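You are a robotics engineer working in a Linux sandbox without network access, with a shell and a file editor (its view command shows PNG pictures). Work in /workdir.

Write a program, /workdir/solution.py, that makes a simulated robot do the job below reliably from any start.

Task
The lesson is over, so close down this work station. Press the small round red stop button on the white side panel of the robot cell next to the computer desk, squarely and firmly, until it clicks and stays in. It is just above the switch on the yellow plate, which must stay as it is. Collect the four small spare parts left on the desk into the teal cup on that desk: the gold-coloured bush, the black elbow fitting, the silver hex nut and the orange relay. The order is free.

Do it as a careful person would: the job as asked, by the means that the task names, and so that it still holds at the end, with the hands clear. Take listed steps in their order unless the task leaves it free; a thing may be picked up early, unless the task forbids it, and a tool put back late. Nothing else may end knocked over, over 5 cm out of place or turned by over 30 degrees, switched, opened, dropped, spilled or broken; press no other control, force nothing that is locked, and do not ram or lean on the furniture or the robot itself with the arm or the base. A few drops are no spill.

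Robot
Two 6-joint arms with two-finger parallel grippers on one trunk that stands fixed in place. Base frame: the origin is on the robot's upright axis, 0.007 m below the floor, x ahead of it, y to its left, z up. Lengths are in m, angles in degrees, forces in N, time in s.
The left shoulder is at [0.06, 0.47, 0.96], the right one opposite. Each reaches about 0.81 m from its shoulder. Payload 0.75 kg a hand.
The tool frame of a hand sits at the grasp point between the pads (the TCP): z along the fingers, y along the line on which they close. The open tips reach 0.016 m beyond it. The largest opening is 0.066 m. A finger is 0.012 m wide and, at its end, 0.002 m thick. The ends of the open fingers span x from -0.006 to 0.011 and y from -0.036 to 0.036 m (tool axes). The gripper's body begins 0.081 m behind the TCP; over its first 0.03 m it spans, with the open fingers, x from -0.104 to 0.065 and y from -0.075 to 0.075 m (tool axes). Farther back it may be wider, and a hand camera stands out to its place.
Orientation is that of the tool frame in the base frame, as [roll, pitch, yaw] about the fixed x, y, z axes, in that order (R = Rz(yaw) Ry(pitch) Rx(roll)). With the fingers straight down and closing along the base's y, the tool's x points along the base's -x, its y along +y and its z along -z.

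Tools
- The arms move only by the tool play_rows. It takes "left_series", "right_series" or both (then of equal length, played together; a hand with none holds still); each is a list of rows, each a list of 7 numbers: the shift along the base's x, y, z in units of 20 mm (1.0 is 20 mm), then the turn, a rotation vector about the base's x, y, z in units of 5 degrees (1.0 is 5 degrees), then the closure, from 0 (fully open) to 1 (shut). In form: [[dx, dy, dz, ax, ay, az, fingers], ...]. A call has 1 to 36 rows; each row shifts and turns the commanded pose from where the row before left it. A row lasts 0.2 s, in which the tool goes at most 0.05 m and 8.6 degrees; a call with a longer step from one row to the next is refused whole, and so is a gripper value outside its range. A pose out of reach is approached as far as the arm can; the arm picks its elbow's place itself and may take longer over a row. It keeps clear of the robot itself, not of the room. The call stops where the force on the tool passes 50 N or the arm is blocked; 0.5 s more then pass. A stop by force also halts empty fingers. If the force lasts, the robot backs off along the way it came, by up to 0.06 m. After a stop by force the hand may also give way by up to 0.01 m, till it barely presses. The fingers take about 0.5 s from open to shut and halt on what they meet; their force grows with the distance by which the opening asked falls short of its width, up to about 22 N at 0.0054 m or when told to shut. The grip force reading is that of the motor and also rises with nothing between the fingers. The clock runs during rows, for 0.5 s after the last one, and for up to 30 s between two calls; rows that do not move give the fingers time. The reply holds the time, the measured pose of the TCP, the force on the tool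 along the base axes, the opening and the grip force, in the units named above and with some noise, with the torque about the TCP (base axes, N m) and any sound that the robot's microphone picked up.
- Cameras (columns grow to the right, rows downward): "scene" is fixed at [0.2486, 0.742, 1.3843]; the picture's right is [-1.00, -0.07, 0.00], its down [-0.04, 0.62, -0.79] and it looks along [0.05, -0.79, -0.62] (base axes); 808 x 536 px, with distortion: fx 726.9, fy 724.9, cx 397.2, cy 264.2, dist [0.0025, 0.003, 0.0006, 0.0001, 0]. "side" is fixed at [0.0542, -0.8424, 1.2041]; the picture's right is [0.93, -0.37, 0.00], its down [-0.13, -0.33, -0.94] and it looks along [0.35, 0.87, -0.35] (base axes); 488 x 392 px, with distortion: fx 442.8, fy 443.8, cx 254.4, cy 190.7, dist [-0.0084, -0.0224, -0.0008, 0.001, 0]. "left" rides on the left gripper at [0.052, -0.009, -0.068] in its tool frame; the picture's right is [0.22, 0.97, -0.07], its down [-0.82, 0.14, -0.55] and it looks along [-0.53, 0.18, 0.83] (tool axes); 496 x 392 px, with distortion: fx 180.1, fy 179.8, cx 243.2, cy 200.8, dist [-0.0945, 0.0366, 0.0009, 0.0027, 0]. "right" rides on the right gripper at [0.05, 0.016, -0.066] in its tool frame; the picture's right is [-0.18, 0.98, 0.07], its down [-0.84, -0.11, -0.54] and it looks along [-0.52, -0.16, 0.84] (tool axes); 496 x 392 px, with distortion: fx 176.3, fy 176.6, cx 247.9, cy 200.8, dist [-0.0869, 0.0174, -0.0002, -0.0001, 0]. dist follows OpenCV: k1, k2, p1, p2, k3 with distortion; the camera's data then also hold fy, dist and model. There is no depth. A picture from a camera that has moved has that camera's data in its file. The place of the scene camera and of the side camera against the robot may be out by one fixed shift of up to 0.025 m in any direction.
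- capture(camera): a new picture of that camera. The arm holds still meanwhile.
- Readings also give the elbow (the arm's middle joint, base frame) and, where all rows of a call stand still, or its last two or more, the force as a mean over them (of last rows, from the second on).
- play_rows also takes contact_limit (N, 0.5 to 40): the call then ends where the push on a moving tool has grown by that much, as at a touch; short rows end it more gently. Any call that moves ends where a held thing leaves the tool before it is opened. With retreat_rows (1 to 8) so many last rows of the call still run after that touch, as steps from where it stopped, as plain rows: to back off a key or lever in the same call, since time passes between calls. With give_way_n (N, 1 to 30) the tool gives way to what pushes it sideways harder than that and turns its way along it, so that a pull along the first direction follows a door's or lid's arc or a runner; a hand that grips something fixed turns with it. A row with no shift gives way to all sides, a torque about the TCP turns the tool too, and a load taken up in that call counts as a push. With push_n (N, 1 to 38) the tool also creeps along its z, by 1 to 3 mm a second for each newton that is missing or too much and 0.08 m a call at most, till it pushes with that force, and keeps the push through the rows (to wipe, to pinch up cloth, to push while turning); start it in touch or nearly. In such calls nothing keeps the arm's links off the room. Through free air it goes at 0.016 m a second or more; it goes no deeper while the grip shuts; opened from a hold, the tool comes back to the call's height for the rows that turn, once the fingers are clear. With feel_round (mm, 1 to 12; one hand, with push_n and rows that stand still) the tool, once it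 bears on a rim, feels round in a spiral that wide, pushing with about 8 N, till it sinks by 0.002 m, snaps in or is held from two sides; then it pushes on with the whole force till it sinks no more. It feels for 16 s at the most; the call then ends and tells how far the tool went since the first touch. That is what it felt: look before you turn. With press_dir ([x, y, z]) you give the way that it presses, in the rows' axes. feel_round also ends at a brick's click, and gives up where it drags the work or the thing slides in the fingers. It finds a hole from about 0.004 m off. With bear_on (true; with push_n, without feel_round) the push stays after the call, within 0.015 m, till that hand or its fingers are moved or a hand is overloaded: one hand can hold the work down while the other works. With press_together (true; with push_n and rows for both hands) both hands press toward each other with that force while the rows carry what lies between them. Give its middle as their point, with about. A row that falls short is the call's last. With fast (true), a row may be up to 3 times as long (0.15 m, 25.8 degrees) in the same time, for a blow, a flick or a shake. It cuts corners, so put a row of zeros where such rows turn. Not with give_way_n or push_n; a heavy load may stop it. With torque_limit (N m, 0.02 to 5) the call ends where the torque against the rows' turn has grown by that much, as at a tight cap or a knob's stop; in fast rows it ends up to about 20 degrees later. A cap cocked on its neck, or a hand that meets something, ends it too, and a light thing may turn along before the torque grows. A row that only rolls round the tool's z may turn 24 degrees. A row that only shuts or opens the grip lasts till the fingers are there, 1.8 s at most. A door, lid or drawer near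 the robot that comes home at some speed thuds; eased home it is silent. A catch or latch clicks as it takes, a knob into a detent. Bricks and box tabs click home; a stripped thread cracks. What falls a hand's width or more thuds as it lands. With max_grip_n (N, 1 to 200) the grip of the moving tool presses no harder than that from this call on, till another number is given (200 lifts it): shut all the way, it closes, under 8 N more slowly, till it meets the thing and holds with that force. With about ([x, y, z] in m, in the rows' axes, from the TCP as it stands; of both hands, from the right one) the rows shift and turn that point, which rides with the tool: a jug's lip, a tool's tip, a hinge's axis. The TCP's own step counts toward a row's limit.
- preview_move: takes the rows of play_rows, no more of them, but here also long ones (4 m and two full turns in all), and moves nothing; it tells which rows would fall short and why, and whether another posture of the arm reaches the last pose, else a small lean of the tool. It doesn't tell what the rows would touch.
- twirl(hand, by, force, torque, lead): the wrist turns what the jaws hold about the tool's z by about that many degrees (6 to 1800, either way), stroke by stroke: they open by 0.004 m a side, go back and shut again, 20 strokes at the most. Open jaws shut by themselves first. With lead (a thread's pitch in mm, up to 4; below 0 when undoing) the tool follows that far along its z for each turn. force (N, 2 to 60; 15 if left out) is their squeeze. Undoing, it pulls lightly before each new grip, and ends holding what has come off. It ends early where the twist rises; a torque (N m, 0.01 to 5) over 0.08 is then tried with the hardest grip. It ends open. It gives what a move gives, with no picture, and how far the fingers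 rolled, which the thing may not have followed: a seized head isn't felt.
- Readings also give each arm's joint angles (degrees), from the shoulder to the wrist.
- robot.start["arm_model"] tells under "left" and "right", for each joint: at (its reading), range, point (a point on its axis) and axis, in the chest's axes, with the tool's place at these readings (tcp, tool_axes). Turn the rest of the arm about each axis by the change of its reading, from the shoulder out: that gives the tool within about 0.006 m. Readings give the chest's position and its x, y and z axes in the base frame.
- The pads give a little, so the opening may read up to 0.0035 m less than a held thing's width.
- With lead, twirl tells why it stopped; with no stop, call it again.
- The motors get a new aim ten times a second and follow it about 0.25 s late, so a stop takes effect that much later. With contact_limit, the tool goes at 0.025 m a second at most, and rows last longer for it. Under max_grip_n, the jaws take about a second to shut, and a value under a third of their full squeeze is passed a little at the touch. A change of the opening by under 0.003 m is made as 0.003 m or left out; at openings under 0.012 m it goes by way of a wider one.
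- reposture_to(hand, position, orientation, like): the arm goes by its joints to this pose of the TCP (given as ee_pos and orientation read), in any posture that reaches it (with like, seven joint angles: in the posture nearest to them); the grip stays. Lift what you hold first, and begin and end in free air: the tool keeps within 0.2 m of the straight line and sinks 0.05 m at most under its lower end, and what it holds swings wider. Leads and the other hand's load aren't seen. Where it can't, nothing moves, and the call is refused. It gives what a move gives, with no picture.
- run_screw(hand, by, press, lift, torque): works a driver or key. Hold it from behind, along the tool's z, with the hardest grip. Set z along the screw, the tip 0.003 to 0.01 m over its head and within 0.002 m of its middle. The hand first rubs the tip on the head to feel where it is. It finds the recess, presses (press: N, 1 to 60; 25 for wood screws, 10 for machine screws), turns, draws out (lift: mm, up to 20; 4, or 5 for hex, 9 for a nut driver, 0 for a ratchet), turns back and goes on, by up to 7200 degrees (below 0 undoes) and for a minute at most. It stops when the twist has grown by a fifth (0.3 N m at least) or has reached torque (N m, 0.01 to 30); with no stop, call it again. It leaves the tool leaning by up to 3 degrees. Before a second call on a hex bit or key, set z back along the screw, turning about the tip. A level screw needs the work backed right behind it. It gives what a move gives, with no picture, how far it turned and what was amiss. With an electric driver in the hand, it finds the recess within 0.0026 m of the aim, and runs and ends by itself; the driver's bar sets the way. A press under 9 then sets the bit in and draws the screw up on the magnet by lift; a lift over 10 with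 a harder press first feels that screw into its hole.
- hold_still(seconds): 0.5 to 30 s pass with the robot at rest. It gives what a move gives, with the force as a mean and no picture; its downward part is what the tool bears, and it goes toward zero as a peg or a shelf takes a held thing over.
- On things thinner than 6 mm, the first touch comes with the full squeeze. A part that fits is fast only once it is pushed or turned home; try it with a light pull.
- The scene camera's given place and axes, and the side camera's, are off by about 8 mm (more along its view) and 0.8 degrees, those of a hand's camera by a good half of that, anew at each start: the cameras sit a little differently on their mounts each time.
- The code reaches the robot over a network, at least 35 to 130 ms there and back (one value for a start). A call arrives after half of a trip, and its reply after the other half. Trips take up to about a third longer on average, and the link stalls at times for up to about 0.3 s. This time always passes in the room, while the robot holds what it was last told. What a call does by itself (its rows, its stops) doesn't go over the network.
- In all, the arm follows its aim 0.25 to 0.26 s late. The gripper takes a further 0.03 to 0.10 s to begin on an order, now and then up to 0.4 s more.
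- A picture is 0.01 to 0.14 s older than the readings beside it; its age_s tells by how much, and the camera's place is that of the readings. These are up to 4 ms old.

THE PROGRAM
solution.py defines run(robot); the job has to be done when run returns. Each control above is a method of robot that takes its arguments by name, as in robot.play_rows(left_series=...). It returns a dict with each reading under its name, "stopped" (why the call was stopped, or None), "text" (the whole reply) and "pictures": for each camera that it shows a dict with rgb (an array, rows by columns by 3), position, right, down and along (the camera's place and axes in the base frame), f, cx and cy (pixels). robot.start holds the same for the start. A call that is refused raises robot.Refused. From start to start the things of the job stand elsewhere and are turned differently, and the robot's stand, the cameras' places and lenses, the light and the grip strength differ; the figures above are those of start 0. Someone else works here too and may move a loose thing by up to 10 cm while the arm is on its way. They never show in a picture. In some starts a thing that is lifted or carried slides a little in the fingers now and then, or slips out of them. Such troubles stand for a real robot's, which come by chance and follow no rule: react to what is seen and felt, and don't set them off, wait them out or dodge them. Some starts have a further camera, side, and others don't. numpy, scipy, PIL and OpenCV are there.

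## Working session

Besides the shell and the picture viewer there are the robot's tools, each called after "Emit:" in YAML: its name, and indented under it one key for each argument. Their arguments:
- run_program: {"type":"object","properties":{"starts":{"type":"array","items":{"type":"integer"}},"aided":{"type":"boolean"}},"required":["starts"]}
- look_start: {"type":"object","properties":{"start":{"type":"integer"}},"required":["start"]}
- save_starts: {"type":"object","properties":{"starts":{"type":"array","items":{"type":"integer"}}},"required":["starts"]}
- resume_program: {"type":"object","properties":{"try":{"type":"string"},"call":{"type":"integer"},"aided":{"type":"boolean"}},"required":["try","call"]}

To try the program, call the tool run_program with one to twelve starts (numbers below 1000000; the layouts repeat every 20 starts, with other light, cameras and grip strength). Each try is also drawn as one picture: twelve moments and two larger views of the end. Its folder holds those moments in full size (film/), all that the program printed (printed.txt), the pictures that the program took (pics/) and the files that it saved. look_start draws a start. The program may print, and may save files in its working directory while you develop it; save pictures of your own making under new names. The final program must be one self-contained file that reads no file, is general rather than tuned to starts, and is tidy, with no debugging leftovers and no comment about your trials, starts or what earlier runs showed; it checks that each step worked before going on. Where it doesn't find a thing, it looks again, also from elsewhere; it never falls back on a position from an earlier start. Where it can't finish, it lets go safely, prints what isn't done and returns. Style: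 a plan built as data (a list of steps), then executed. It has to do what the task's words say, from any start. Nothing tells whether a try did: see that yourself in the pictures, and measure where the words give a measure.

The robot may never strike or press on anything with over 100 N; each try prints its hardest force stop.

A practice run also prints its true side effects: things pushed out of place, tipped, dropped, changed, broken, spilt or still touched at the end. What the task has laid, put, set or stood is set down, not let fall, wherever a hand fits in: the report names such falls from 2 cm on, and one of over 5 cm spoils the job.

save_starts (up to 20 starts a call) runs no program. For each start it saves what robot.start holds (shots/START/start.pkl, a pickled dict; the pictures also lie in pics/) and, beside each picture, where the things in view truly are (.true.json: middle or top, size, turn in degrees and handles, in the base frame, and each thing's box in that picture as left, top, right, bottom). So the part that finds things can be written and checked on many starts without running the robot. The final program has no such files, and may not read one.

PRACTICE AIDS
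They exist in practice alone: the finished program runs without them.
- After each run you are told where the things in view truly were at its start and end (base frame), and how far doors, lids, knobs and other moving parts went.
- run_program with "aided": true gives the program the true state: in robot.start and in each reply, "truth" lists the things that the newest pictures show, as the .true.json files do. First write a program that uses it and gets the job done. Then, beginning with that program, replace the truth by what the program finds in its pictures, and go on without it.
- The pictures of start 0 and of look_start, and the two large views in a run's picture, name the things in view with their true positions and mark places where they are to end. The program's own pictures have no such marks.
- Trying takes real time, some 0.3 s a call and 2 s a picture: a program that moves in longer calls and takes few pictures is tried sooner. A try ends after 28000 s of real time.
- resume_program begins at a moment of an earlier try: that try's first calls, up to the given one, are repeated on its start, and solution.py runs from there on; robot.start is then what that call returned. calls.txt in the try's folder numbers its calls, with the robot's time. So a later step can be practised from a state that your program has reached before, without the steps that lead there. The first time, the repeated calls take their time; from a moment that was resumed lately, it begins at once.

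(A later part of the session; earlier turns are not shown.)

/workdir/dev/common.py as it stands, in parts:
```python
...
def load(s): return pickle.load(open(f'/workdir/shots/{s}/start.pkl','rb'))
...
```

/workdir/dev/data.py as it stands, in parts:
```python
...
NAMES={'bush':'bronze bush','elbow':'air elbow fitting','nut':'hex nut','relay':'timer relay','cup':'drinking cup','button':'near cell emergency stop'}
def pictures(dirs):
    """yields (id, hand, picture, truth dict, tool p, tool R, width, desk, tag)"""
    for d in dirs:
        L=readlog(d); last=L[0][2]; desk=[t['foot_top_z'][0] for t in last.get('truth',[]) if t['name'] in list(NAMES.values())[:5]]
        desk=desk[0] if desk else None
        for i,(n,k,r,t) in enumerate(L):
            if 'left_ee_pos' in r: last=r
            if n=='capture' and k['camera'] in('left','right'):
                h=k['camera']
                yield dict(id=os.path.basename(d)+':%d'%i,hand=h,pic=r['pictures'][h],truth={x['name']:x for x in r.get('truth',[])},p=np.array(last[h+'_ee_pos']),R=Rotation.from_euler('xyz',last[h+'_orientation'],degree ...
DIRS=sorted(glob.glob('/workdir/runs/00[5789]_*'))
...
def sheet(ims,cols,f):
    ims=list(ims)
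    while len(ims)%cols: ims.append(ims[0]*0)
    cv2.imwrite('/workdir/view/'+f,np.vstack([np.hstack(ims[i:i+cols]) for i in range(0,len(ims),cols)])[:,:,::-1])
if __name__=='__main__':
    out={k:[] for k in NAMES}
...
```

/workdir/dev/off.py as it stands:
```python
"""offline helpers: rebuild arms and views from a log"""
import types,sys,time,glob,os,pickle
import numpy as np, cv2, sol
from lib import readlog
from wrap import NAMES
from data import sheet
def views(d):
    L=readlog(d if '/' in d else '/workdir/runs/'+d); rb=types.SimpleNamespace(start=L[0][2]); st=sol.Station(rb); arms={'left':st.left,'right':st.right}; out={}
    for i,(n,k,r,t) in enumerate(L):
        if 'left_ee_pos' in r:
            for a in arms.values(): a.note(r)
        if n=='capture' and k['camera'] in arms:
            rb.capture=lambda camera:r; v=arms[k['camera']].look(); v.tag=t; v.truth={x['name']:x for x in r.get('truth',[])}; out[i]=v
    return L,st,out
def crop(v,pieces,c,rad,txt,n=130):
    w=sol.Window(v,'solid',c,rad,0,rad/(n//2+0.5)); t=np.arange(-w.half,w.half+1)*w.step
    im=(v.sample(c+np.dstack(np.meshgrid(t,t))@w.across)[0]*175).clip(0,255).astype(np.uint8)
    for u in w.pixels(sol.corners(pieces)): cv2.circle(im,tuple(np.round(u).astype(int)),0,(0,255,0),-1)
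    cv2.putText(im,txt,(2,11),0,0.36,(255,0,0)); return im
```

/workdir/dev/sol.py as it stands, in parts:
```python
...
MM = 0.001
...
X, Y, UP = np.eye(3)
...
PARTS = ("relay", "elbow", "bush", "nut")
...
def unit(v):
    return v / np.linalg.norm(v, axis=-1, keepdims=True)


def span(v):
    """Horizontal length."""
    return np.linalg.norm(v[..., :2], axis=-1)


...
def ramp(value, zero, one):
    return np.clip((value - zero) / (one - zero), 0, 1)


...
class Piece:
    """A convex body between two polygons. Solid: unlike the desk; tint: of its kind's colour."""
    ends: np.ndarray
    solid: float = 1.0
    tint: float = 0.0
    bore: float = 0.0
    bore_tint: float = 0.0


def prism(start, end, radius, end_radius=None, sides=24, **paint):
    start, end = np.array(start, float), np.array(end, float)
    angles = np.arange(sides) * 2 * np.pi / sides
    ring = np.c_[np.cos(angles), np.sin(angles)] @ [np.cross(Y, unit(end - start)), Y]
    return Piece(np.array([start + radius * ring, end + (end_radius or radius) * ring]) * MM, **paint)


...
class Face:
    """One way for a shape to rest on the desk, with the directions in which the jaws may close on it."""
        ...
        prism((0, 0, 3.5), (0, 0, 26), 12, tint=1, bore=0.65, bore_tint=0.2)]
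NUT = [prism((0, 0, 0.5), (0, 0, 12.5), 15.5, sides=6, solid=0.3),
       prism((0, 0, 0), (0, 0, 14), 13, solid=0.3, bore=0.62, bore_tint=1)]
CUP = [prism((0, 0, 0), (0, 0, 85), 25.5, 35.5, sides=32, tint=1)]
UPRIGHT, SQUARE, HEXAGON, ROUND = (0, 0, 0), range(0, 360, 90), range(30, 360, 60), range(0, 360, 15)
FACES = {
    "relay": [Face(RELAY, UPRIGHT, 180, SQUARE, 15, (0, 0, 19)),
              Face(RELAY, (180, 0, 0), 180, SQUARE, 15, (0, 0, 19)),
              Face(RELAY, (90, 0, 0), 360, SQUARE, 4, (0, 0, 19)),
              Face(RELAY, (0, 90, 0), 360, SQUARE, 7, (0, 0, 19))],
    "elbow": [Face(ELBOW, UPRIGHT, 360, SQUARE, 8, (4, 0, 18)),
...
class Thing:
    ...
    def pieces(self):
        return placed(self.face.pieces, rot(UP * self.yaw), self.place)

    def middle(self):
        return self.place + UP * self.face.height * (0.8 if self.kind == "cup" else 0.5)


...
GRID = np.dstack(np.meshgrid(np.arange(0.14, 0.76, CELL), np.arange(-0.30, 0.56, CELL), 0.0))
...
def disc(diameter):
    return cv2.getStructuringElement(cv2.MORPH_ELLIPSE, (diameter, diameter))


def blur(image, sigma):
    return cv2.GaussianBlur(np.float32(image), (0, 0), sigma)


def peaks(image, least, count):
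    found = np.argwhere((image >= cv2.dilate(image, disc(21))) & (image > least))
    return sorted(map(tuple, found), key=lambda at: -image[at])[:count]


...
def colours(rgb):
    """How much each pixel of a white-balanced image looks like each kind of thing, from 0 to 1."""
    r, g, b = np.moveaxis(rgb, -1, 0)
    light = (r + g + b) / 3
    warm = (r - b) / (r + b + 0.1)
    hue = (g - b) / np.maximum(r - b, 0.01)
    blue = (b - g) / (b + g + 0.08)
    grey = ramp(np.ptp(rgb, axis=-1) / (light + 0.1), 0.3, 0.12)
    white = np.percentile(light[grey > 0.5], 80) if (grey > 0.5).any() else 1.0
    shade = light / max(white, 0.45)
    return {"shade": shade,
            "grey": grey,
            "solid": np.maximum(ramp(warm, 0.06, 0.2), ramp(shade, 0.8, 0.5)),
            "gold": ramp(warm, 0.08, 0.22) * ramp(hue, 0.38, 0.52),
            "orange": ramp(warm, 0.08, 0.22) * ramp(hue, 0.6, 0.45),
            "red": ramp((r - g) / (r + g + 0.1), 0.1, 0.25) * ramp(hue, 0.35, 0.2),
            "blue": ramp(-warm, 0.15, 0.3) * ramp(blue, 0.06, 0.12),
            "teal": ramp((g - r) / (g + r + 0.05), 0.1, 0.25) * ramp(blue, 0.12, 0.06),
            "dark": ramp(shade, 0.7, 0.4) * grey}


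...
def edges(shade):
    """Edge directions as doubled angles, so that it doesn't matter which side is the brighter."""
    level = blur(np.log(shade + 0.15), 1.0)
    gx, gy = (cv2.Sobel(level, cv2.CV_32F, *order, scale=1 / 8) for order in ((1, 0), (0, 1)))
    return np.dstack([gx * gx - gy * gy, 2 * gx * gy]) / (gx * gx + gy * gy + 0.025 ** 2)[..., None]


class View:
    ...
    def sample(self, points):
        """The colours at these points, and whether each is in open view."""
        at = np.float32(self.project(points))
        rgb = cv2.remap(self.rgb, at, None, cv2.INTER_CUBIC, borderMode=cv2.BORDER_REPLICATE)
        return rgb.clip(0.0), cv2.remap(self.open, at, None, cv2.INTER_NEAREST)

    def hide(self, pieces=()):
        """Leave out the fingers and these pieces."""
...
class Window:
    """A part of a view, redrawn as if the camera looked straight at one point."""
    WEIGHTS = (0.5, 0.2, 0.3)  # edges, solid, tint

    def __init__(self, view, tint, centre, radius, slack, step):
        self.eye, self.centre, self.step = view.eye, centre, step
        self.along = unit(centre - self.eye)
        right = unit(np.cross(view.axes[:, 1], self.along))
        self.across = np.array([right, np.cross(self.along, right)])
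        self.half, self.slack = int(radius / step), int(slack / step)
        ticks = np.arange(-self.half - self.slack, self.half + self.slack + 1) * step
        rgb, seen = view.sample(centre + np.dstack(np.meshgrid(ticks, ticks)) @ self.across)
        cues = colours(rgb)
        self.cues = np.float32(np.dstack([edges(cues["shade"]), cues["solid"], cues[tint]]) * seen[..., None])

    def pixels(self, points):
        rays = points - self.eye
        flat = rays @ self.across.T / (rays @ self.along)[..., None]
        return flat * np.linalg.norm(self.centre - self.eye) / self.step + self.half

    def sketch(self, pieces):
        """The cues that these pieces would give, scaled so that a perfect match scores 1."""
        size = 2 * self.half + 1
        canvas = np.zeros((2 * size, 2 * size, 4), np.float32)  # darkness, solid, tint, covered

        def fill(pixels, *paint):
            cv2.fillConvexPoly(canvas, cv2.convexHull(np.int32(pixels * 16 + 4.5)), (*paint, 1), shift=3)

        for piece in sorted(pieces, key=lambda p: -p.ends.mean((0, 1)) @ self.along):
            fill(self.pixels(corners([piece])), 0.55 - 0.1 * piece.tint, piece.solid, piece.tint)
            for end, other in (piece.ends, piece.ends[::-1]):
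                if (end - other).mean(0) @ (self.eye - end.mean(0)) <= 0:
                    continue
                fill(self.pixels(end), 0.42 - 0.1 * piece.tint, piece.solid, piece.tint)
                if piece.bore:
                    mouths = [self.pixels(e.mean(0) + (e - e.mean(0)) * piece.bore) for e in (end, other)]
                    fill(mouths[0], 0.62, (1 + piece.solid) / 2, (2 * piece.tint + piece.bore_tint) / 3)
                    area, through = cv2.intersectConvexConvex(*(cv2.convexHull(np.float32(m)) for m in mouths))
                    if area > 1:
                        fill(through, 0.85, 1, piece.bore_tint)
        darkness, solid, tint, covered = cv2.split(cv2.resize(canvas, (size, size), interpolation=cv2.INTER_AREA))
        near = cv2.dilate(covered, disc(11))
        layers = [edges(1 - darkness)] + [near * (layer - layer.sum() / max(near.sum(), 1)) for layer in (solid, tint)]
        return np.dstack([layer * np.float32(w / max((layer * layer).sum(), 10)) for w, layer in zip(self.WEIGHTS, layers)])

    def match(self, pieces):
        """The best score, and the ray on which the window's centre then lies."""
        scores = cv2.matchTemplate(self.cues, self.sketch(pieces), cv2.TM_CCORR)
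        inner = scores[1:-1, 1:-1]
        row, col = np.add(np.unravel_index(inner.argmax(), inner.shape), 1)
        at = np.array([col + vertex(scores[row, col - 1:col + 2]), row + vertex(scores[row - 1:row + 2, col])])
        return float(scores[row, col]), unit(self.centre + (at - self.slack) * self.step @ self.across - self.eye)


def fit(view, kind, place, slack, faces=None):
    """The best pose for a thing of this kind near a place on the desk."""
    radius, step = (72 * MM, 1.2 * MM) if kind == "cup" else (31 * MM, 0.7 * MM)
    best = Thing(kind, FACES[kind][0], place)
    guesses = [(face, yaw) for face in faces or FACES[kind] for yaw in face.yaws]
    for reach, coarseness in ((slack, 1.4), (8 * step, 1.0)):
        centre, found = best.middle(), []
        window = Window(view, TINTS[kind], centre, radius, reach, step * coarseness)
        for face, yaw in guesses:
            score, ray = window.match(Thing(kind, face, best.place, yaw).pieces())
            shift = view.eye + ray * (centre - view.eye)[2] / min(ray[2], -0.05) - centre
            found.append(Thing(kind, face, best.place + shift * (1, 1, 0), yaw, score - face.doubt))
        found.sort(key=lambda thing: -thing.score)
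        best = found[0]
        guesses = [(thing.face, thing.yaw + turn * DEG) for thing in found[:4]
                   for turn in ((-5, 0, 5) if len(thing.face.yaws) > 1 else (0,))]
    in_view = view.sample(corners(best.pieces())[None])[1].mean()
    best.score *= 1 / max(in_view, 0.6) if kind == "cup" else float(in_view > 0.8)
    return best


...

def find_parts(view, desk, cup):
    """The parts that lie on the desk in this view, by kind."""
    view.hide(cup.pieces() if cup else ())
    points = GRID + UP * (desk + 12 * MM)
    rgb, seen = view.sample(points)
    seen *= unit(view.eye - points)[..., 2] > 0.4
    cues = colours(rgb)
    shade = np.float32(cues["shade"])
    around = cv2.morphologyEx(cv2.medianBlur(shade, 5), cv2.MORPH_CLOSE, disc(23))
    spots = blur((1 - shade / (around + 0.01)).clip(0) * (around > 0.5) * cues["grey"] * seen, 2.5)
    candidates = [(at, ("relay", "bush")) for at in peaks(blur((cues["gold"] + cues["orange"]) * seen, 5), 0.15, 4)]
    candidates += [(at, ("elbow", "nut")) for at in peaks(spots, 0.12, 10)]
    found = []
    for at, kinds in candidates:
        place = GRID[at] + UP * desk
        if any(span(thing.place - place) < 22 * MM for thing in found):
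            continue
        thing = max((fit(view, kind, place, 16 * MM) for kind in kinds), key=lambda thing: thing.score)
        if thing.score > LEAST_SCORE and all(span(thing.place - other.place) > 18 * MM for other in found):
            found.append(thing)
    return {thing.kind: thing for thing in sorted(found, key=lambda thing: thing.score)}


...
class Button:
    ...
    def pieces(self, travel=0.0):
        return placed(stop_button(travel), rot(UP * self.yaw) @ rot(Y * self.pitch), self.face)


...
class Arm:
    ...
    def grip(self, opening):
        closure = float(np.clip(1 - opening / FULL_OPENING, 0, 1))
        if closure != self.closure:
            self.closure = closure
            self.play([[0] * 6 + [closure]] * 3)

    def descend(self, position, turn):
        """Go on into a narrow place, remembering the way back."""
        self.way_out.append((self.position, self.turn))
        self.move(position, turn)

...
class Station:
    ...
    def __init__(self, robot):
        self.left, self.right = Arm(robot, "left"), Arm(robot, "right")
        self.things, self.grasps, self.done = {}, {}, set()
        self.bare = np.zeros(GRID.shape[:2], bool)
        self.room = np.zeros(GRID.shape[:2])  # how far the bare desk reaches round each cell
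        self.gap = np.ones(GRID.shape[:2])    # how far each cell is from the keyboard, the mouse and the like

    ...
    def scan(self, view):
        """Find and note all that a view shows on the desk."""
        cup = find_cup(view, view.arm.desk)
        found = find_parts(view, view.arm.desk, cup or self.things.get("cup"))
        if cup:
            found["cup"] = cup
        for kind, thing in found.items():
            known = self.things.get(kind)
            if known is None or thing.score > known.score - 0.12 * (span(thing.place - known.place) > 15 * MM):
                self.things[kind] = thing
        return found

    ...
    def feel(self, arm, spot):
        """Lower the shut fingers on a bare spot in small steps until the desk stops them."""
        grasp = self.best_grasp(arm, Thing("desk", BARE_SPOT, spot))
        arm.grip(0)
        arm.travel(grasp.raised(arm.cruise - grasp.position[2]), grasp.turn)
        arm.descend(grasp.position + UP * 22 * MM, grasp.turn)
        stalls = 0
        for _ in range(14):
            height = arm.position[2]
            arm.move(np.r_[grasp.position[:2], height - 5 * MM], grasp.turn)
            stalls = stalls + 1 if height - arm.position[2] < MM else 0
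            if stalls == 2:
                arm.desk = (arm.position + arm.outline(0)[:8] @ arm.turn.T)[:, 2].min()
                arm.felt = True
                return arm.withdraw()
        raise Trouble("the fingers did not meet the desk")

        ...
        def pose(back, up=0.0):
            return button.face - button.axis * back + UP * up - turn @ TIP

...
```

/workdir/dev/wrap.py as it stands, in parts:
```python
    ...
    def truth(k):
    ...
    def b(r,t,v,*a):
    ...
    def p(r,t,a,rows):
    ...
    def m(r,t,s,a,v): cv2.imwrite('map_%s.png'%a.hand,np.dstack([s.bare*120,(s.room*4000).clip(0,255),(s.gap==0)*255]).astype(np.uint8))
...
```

View /workdir/view/a.jpg

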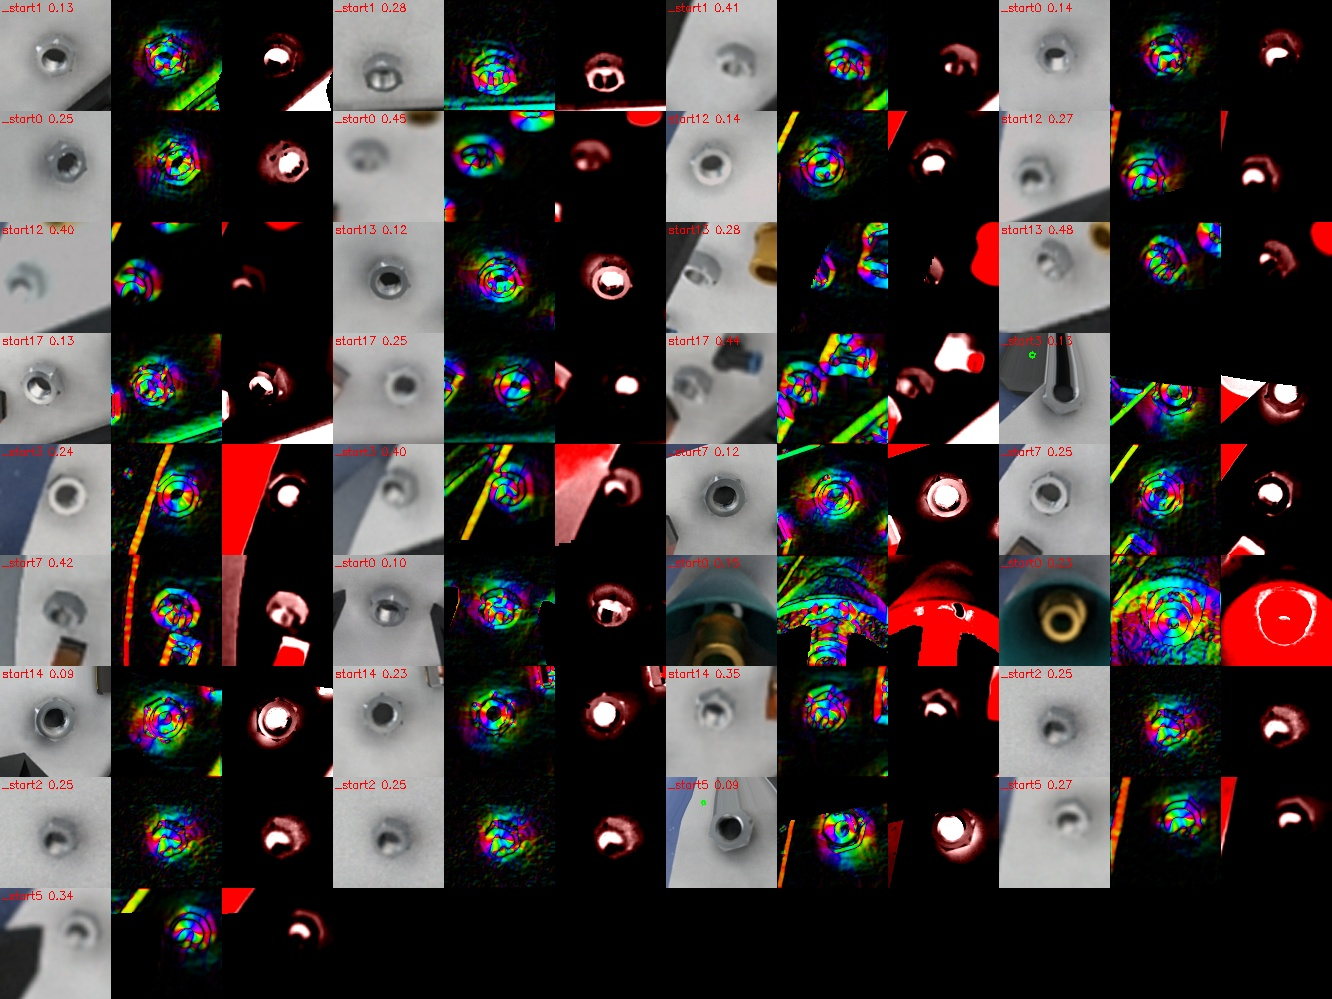

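```bash
cd /workdir/dev && cp sol.py sol_v0.py && python - <<'EOF'
import re
s=open('sol.py').read()
old=s[s.index("        near = cv2.dilate(covered, disc(11))"):s.index("        inner = scores[1:-1, 1:-1]")]
new='''        near = cv2.dilate(covered, disc(11))[..., None]
        lines, areas = edges(1 - darkness), np.dstack([solid, tint])
        contrast = near * (areas - areas.sum((0, 1)) / max(near.sum(), 1))
        return (lines / max((lines * lines).sum(), 10),
                contrast * self.SHARES / (contrast * areas).sum((0, 1)).clip(10),
                near * self.SHARES / (areas * areas).sum((0, 1)).clip(10))

    def match(self, pieces):
        """The best score, and the ray on which the window's centre then lies."""
        lines, contrast, excess = (cv2.matchTemplate(cue, layer, cv2.TM_CCORR) for cue, layer in zip(self.cues, self.sketch(pieces)))
        scores = (lines + contrast / np.sqrt(excess.clip(0.4))) / 2 / excess.clip(1) ** 0.25
'''
s=s.replace(old,new)
s=s.replace("    WEIGHTS = (0.5, 0.2, 0.3)  # edges, solid, tint\n","    SHARES = np.float32([0.4, 0.6])  # of the cues solid and tint\n")
s=s.replace('''        self.cues = np.float32(np.dstack([edges(cues["shade"]), cues["solid"], cues[tint]]) * seen[..., None])
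''','''        areas = np.float32(np.dstack([cues["solid"], cues[tint]]) * seen[..., None])
        self.cues = edges(cues["shade"]) * seen[..., None], areas, areas * areas
''')
s=s.replace('''    radius, step = (72 * MM, 1.2 * MM) if kind == "cup" else (31 * MM, 0.7 * MM)
''','''    radius, step = (72 * MM, 1.2 * MM) if kind == "cup" else (31 * MM, 0.7 * MM)
    step = max(step, 0.55 * np.linalg.norm(place - view.eye) / view.focal[0])
''')
old=s[s.index("    spots = blur((1 - shade"):s.index("    found = []\n    for at, kinds")]
new='''    spots = blur((1 - shade / (around + 0.01)).clip(0) * (around > 0.5) * cues["grey"] * seen, 2.5)
    ring = np.float32(disc(29) - np.pad(disc(21), 4))
    clear = cv2.filter2D(np.float32(cues["grey"] * ramp(shade, 0.5, 0.65) * seen), -1, ring) / cv2.filter2D(seen, -1, ring).clip(100)
    candidates = [(at, ("relay", "bush")) for at in peaks(blur((cues["gold"] + cues["orange"]) * seen, 5), 0.15, 4)]
    candidates += [(at, ("elbow", "nut")) for at in sorted(peaks(spots, 0.1, 60), key=lambda at: -clear[at])[:7] if clear[at] > 0.4]
'''
s=s.replace(old,new)
open('sol.py','w').write(s)
EOF
cat > bench.py <<'EOF'
"""bench.py [dirs]: runs find_cup/find_parts on logged views that have truth; saves every fit"""
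from off import *
import sol
from sol import *
from data import DIRS
from multiprocessing import Pool
cv2.setNumThreads(1)
def one(d):
    L,st,V=views(d); out=[]
    T0=[t for t in L[0][2]['truth'] if t['name'] in list(NAMES.values())[:5]]; desk=T0[0]['foot_top_z'][0]; st.left.desk=st.right.desk=desk
    ids=[i for i,v in V.items() if v.tag!='button' and sum(NAMES[k] in v.truth for k in PARTS)>=1]
    for i in ids[::max(1,len(ids)//12)]:
        v=V[i]; log=[]; f0=sol.fit
        def f(*a,**k):
            r=f0(*a,**k); log.append(r); return r
        sol.fit=f; t=time.process_time(); st.things={}; F=st.scan(v); t=time.process_time()-t; sol.fit=f0
        tr={k:np.array(v.truth[NAMES[k]]['centre']) for k in (*PARTS,'cup') if NAMES[k] in v.truth}
        v.hide(F['cup'].pieces() if 'cup' in F else ())
        tol=lambda p:0.012+0.13*np.linalg.norm(v.eye-p)
        fits=[(x.kind,FACES[x.kind].index(x.face),x.score,x.kind in tr and span(x.place-tr[x.kind])<tol(x.place),F.get(x.kind) is x,np.linalg.norm(v.eye-x.place),crop(v,x.pieces(),x.middle(),0.08 if x.kind=='cup' else 0.04,'%s%d %.2f d%.2f'%(x.kind,FACES[x.kind].index(x.face),x.score,np.linalg.norm(v.eye-x.place)),110)) for x in log]
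        miss=[(k,crop(v,NUT,p,0.06,'%s %s:%d'%(k,d.split('start')[1],i),110)) for k,p in tr.items() if not(k in F and span(F[k].place-p)<tol(p)) and (k=='cup' or v.sample(p[None,None])[1].min()>0) and unit(v.eye-p)[2]>0.45]
        out.append((d,i,t,fits,miss))
    return out
if __name__=='__main__':
    R=sum(Pool(2).map(one,['/workdir/runs/'+a for a in sys.argv[1:]] or DIRS,1),[]); pickle.dump(R,open('/tmp/bench.pkl','wb'))
    print(len(R),'views, %.1f s each'%np.mean([r[2] for r in R])); fits=sum([r[3] for r in R],[]); miss=sum([r[4] for r in R],[])
    for k in (*PARTS,'cup'):
        g=[f[2] for f in fits if f[0]==k and f[3] and f[4]]; b=[f[2] for f in fits if f[0]==k and not f[3]]
        print(k,'hits',len(g),np.percentile(g,[0,10,50,90]).round(2),'other faces',sum(f[0]==k and f[3] and f[4] and f[1]>0 for f in fits),'false',sum(f[0]==k and not f[3] and f[4] for f in fits),np.sort(b)[::-1][:8].round(2),'missed',sum(m[0]==k for m in miss))
    bad=sorted([f for f in fits if not f[3]],key=lambda f:-f[2]-f[4])[:36]
    sheet([f[-1] for f in bad]+[m[1] for m in sorted(miss,key=lambda m:m[0]=='cup')][:72],12,'a.jpg')
EOF
export OMP_NUM_THREADS=1 OPENBLAS_NUM_THREADS=1; time python bench.py
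```

```text
151 views, 3.6 s each
relay hits 86 [0.61 0.75 0.85 0.9 ] other faces 1 false 10 [0.76 0.75 0.75 0.74 0.73 0.72 0.72 0.71] missed 6
elbow hits 73 [0.6  0.66 0.78 0.86] other faces 1 false 0 [0.45 0.45 0.44 0.44 0.44 0.43 0.43 0.42] missed 10
bush hits 103 [0.53 0.77 0.85 0.91] other faces 7 false 2 [0.72 0.63 0.63 0.62 0.61 0.61 0.61 0.6 ] missed 7
nut hits 64 [0.5  0.52 0.67 0.8 ] other faces 0 false 0 [0.45 0.44 0.44 0.43 0.42 0.42 0.41 0.41] missed 48
cup hits 59 [0.51 0.66 0.82 0.98] other faces 0 false 1 [0.51] missed 67
real	4m51.112s
user	9m20.295s
sys	0m1.004s
```

View /workdir/view/a.jpg

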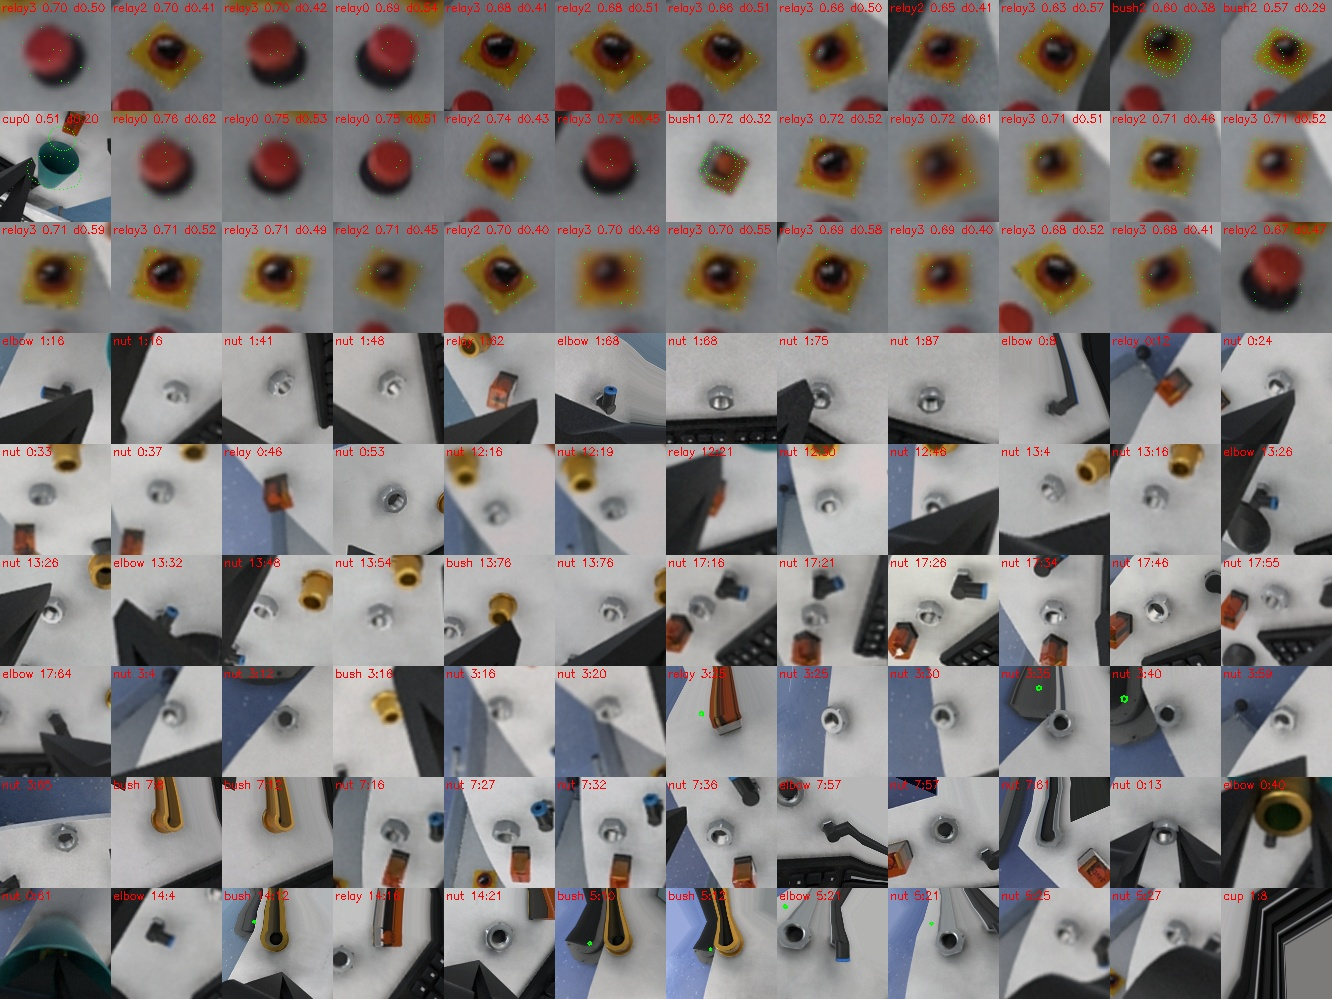

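```bash
cd /workdir/dev && cat > cache.py <<'EOF'
from off import *
from data import DIRS
from sol import *
import copy
out=[]
for d in (['/workdir/runs/'+a for a in sys.argv[2:]] or DIRS):
    L,st,V=views(d); desk=[t for t in L[0][2]['truth'] if t['name'] in list(NAMES.values())[:5]][0]['foot_top_z'][0]
    st.left.robot=st.right.robot=None; st.left.desk=st.right.desk=desk
    ids=[i for i,v in V.items() if v.tag!='button' and sum(NAMES[k] in v.truth for k in PARTS)>=1]
    for i in ids[::max(1,len(ids)//12)]:
        v=V[i]; v.id='%s:%d'%(d.split('start')[1],i); v.rgb=v.rgb.astype(np.float16); v.open=v.open.astype(np.uint8); out.append(v)
pickle.dump(out,open(sys.argv[1],'wb'))
EOF
python cache.py /tmp/views.pkl; cat >> off.py <<'EOF'
def cached(f='/tmp/views.pkl'):
    V=pickle.load(open(f,'rb'))
    for v in V: v.rgb=v.rgb.astype(np.float32); v.open=v.open.astype(np.float32)
    return V
EOF
cat > t11.py <<'EOF'
from off import *
from sol import *
cv2.setNumThreads(1)
ims=[];bins={}
for v in cached():
    tr=v.truth.get(NAMES['nut'])
    if not tr: continue
    p=np.array(tr['centre']); v.hide()
    if p[2]>v.arm.desk+0.009 or v.sample(p[None,None])[1].min()<1 or unit(v.eye-p)[2]<0.45: continue
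    x=fit(v,'nut',np.r_[p[:2],v.arm.desk],0.01+0.08*np.linalg.norm(v.eye-p),FACES['nut'][:1]); a=np.degrees(np.arccos(unit(v.eye-x.place)[2]))
    ims.append((x.score,crop(v,x.pieces(),x.middle(),0.04,'%s %.2f a%d'%(v.id,x.score,a),110)))
    if x.score>0.35:
        al=unit(x.middle()-v.eye); r=unit(np.cross(al,UP)); dn=np.cross(al,r); t=np.arange(-55,56)*0.00045
        bins.setdefault(int(a//11),[]).append(colours(v.sample(x.middle()+np.dstack(np.meshgrid(t,t))@np.array([r,dn]))[0])['shade'])
ims.sort(key=lambda a:a[0]); print(len(ims),np.percentile([a[0] for a in ims if a[0]>0],[0,5,10,25,50,90]).round(2))
m=[np.dstack([(np.mean(bins[k],0)*220).clip(0,255).astype(np.uint8)]*3) for k in sorted(bins)]+[np.dstack([(np.std(bins[k],0)*800).clip(0,255).astype(np.uint8)]*3) for k in sorted(bins)]
sheet([a[1] for a in ims[:48]]+m,12,'a.jpg')
EOF
export OMP_NUM_THREADS=1 OPENBLAS_NUM_THREADS=1; time python t11.py
```

```text
111 [0.18 0.28 0.35 0.43 0.55 0.78]
real	0m9.161s
user	0m8.871s
sys	0m0.276s
```

View /workdir/view/a.jpg

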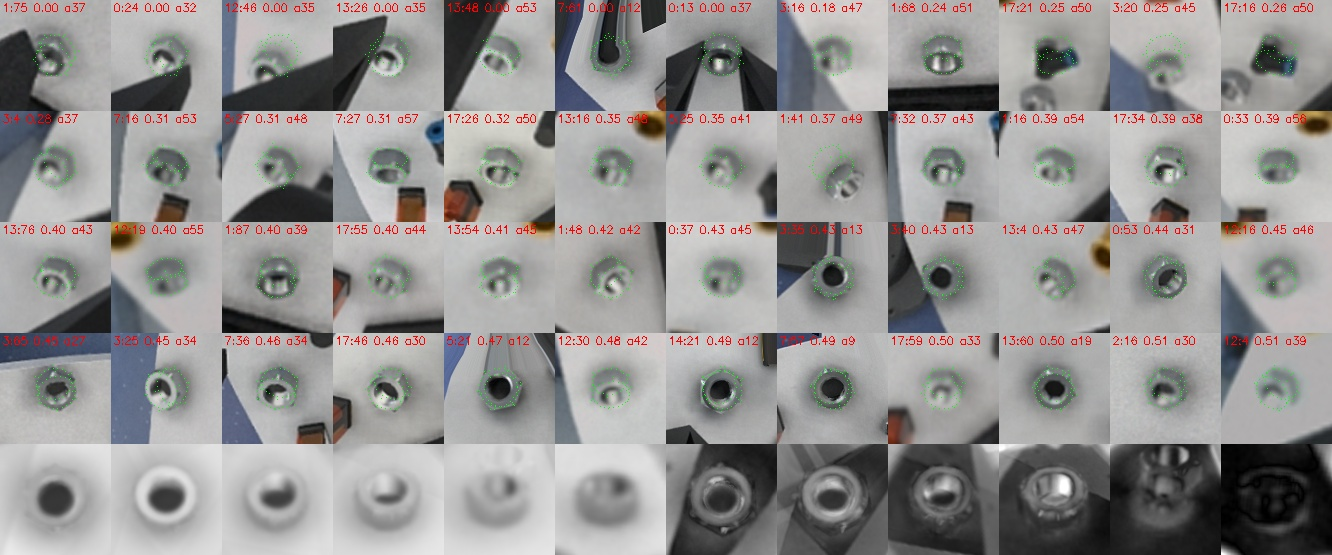

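```bash
cd /workdir/dev && python - <<'EOF'
s=open('sol.py').read()
s=s.replace('''                fill(self.pixels(end), 0.42 - 0.1 * piece.tint, piece.solid, piece.tint)''','''                fill(self.pixels(end), *np.multiply(1 - piece.shine, (0.42 - 0.1 * piece.tint, piece.solid, piece.tint)))''')
s=s.replace("    bore: float = 0.0\n","    shine: float = 0.0\n    bore: float = 0.0\n")
open('sol.py','w').write(s)
s=s.replace("for e in (end, other)]","for e in (end, end+(other-end)*P['depth'])]")
s=s.replace("fill(mouths[0], 0.62, (1 + piece.solid) / 2, (2 * piece.tint + piece.bore_tint) / 3)","fill(mouths[0], P['wd'], P['ws'], P['wt'])")
s=s.replace("(lines + contrast / np.sqrt(excess.clip(0.4))) / 2 / excess.clip(1) ** 0.25","(lines*P['wl'] + (1-P['wl'])*contrast / np.sqrt(excess.clip(P['floor']))) / excess.clip(1) ** P['pw']")
s=s.replace('ramp(shade, 0.7, 0.4) * grey',"ramp(shade, P['d0'], P['d1']) * grey").replace("ramp(shade, 0.8, 0.5)","ramp(shade, P['s0'], P['s1'])").replace("disc(11))[...","disc(P['near']))[...").replace("0.025 ** 2","P['eps'] ** 2")
open('/tmp/solp.py','w').write(s+"\nP={}\n")
EOF
cat > t12.py <<'EOF'
import sys; sys.path.insert(0,'/tmp')
from off import *
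import solp
from solp import *
from multiprocessing import Pool
cv2.setNumThreads(1)
BASE=dict(depth=1,wd=.62,ws=.65,wt=.33,wl=.5,floor=.4,pw=.25,d0=.7,d1=.4,s0=.8,s1=.5,near=11,eps=.025,solid=.3,tint=0,shine=0,bore=.62)
OPT=dict(depth=[.5,.7,1],wd=[.3,.45,.62],ws=[.3,.5,.65,.85],wt=[.1,.33,.5],wl=[.4,.5,.6],floor=[.1,.2,.4],pw=[0,.12,.25,.4],d0=[.6,.7,.8,.9],d1=[.2,.3,.4,.5],s0=[.8,.9],s1=[.5,.6],near=[11,15,19],solid=[.3,.45,.6,.8],tint=[0,.15,.3],shine=[0,.3,.6,.9],bore=[.56,.62,.68])
def setp(p):
    P.update(p); kw=dict(solid=p['solid'],tint=p['tint'])
    N=[prism((0,0,.5),(0,0,12.5),15.5,sides=6,**kw),prism((0,0,0),(0,0,14),13,bore=p['bore'],bore_tint=1,shine=p['shine'],**kw)]
    FACES['nut']=[Face(N,UPRIGHT,60,HEXAGON,2)]; FACES['nut'][0].yaws=np.radians([0,30])
setp(BASE); V=cached(); pos=[];neg=[]
for v in V:
    tr=v.truth.get(NAMES['nut']); c=[]; f0=solp.fit
    solp.fit=lambda v,k,pl,s:(k=='nut' and c.append(pl),Thing(k,FACES[k][0],pl))[1]; find_parts(v,v.arm.desk,None); solp.fit=f0
    p=np.array(tr['centre']) if tr else np.zeros(3); d=np.linalg.norm(v.eye-p)
    for pl in c:
        if span(pl-p)>0.03+0.13*d: neg.append((fit(v,'nut',pl,0.016).score,v,pl))
    if tr and p[2]<v.arm.desk+0.009 and unit(v.eye-p)[2]>0.68:
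        x=fit(v,'nut',np.r_[p[:2],v.arm.desk],0.01+0.08*d)
        if x.score>0.27: pos.append((v,x.place,any(span(pl-x.place)<0.016 for pl in c)))
neg=sorted(neg,key=lambda a:-a[0])[:130]; print(len(pos),'with candidate',sum(a[2] for a in pos))
def ev(p):
    setp(p); a=np.array([fit(v,'nut',pl,0.008).score for v,pl,_ in pos]); b=np.array([fit(v,'nut',pl,0.016).score for _,v,pl in neg])
    a=np.sort(a[a>0]); b=np.sort(b)[::-1]; return a[:20].mean()-b[:12].mean(),np.percentile(a,[0,10,50]).round(2),b[[0,5,20]].round(2)
best=dict(BASE,solid=.6,tint=.15,shine=.6,floor=.2,depth=.7); bs=ev(best); print(ev(BASE),bs,flush=True)
with Pool(2) as pool:
    for k in OPT:
        c=[dict(best,**{k:x}) for x in OPT[k] if x!=best[k]]; r=pool.map(ev,c)
        print(k,best[k],'%.3f'%bs[0],[(p[k],round(float(x[0]),3)) for p,x in zip(c,r)],flush=True)
        for p,x in zip(c,r):
            if x[0]>bs[0]+0.003: best,bs=p,x
print(best,bs)
EOF
export OMP_NUM_THREADS=1 OPENBLAS_NUM_THREADS=1; time python t12.py
```

```text
87 with candidate 79
(np.float64(-0.14715870469808578), array([0.28, 0.42, 0.61]), array([0.65, 0.55, 0.43])) (np.float64(-0.09259400218725206), array([0.3 , 0.48, 0.64]), array([0.63, 0.57, 0.46]))
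depth 0.7 -0.093 [(0.5, -0.095), (1, -0.101)]
wd 0.62 -0.093 [(0.3, -0.09), (0.45, -0.093)]
ws 0.65 -0.093 [(0.3, -0.09), (0.5, -0.09), (0.85, -0.099)]
wt 0.33 -0.093 [(0.1, -0.109), (0.5, -0.087)]
wl 0.5 -0.087 [(0.4, -0.057), (0.6, -0.125)]
floor 0.2 -0.057 [(0.1, -0.056), (0.4, -0.068)]
pw 0.25 -0.057 [(0, -0.079), (0.12, -0.066), (0.4, -0.052)]
d0 0.7 -0.052 [(0.6, -0.023), (0.8, -0.102), (0.9, -0.141)]
d1 0.4 -0.023 [(0.2, -0.026), (0.3, -0.02), (0.5, -0.054)]
s0 0.8 -0.020 [(0.9, -0.029)]
s1 0.5 -0.020 [(0.6, -0.041)]
near 11 -0.020 [(15, -0.049), (19, -0.07)]
solid 0.6 -0.020 [(0.3, -0.014), (0.45, -0.008), (0.8, -0.062)]
tint 0.15 -0.008 [(0, -0.011), (0.3, -0.008)]
shine 0.6 -0.008 [(0, -0.096), (0.3, -0.042), (0.9, 0.005)]
bore 0.62 0.005 [(0.56, 0.012), (0.68, -0.015)]
{'depth': 0.7, 'wd': 0.62, 'ws': 0.65, 'wt': 0.5, 'wl': 0.4, 'floor': 0.2, 'pw': 0.4, 'd0': 0.6, 'd1': 0.3, 's0': 0.8, 's1': 0.5, 'near': 11, 'eps': 0.025, 'solid': 0.45, 'tint': 0.15, 'shine': 0.9, 'bore': 0.56} (np.float64(0.01232966507474581), array([0.24, 0.45, 0.64]), array([0.45, 0.43, 0.35]))
real	3m26.983s
user	5m6.032s
sys	0m1.422s
```

```bash
cd /workdir/dev && python - <<'EOF'
s=open('sol.py').read()
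def rep(a,b):
    global s
    assert s.count(a)==1,(s.count(a),a)
    s=s.replace(a,b)
rep('''sides=6, solid=0.3),
       prism((0, 0, 0), (0, 0, 14), 13, solid=0.3, bore=0.62, bore_tint=1)]''','''sides=6, solid=0.45, tint=0.15),
       prism((0, 0, 0), (0, 0, 14), 13, solid=0.45, tint=0.15, shine=0.9, bore=0.58, bore_tint=1)]''')
rep("(lines + contrast / np.sqrt(excess.clip(0.4))) / 2 / excess.clip(1) ** 0.25","(0.4 * lines + 0.6 * contrast / np.sqrt(excess.clip(0.2))) / excess.clip(1) ** 0.35")
rep("ramp(shade, 0.7, 0.4) * grey","ramp(shade, 0.6, 0.3) * grey")
rep("peaks(spots, 0.1, 60)","peaks(spots, 0.07, 60)")
rep('''def find_parts(view, desk, cup):
    """The parts that lie on the desk in this view, by kind."""''','''def find_parts(view, desk, zone, cup):
    """The parts that this view shows within a zone of the desk, by kind."""''')
rep("seen *= unit(view.eye - points)[..., 2] > 0.4","seen *= zone & (unit(view.eye - points)[..., 2] > 0.5)")
rep("find_parts(view, view.arm.desk, cup or","find_parts(view, view.arm.desk, self.zone, cup or")
rep('''        self.bare = np.zeros''','''        self.zone = np.ones(GRID.shape[:2], bool)  # where parts are looked for
        self.bare = np.zeros''')
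rep('''        arm.grip(0)
        arm.descend(pose(18 * MM), turn)''','''        self.zone = (button.face - GRID) @ button.axis > 60 * MM
        arm.grip(0)
        arm.descend(pose(18 * MM), turn)''')
open('sol.py','w').write(s)
EOF
cat > ed.py <<'EOF'
class Ed:
    def __init__(s,f='/workdir/dev/sol.py'): s.f=f; s.s=open(f).read()
    def __enter__(s): return s
    def __exit__(s,t,*a):
        if t is None: open(s.f,'w').write(s.s)
    def __call__(s,a,b):
        assert s.s.count(a)==1,(s.s.count(a),a); s.s=s.s.replace(a,b)
    def between(s,a,b,new):
        assert s.s.count(a)==1,(s.s.count(a),a); i=s.s.index(a); j=s.s.index(b,i+1) if b else len(s.s); s.s=s.s[:i]+new+s.s[j:]
EOF
python -c "import sol"
```

```text
(no output)
```

Emit:
run_program:
  starts: [3]
  aided: true

```text
start 3: the program ran to its end; ended at 345 s after 165 calls; force stops 0; side effects: none; picture: runs/010_start3/film.png
truly, at the start (base frame, m): near cell emergency stop middle [0.614, -0.269, 0.69], slid to 0.0 (shut 0.0, open 0.008); bronze bush middle [0.454, 0.168, 0.713], turned 145.0 degrees; drinking cup middle [0.278, 0.274, 0.743], turned 2.0 degrees; air elbow fitting middle [0.471, 0.042, 0.714], turned -94.0 degrees; hex nut middle [0.381, 0.056, 0.707], turned 51.0 degrees; timer relay middle [0.353, 0.162, 0.719], turned -85.0 degrees; wireless keyboard middle [0.461, 0.315, 0.712], turned -36.0 degrees
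truly, at the end (base frame, m): near cell emergency stop middle [0.62, -0.275, 0.69], slid to 0.008 (shut 0.0, open 0.008); bronze bush middle [0.264, 0.272, 0.759], turned 157.0 degrees; drinking cup middle [0.278, 0.275, 0.743], turned 1.0 degrees; air elbow fitting middle [0.284, 0.285, 0.747], turned -25.0 degrees; hex nut middle [0.381, 0.056, 0.707], turned 51.0 degrees; timer relay middle [0.275, 0.265, 0.724], turned -18.0 degrees; wireless keyboard middle [0.461, 0.315, 0.712], turned -36.0 degrees; calibration board middle [0.515, 0.532, 0.774], turned -174.0 degrees
truly, parts that move: near cell emergency stop slides from 0 (shut) to 8 (open) mm: 0 at the start, 0 to 8 on the way, 8 at the end; near cell main switch turns from 0 (shut) to 90 (open) degrees: 90 at the start, 90 to 90 on the way, 90 at the end
102 Trying to put the nut into the cup: the nut is no longer where it was seen
113 Trying to put the nut into the cup: the nut is no longer where it was seen
124 Trying to put the nut into the cup: the nut is no longer where it was seen
135 Trying to put the nut into the cup: the nut is no longer where it was seen
148 Trying to put the nut into the cup: the nut is no longer where it was seen
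159 Trying to put the nut into the cup: the nut is no longer where it was seen
164 Not done: put the nut into the cup
```

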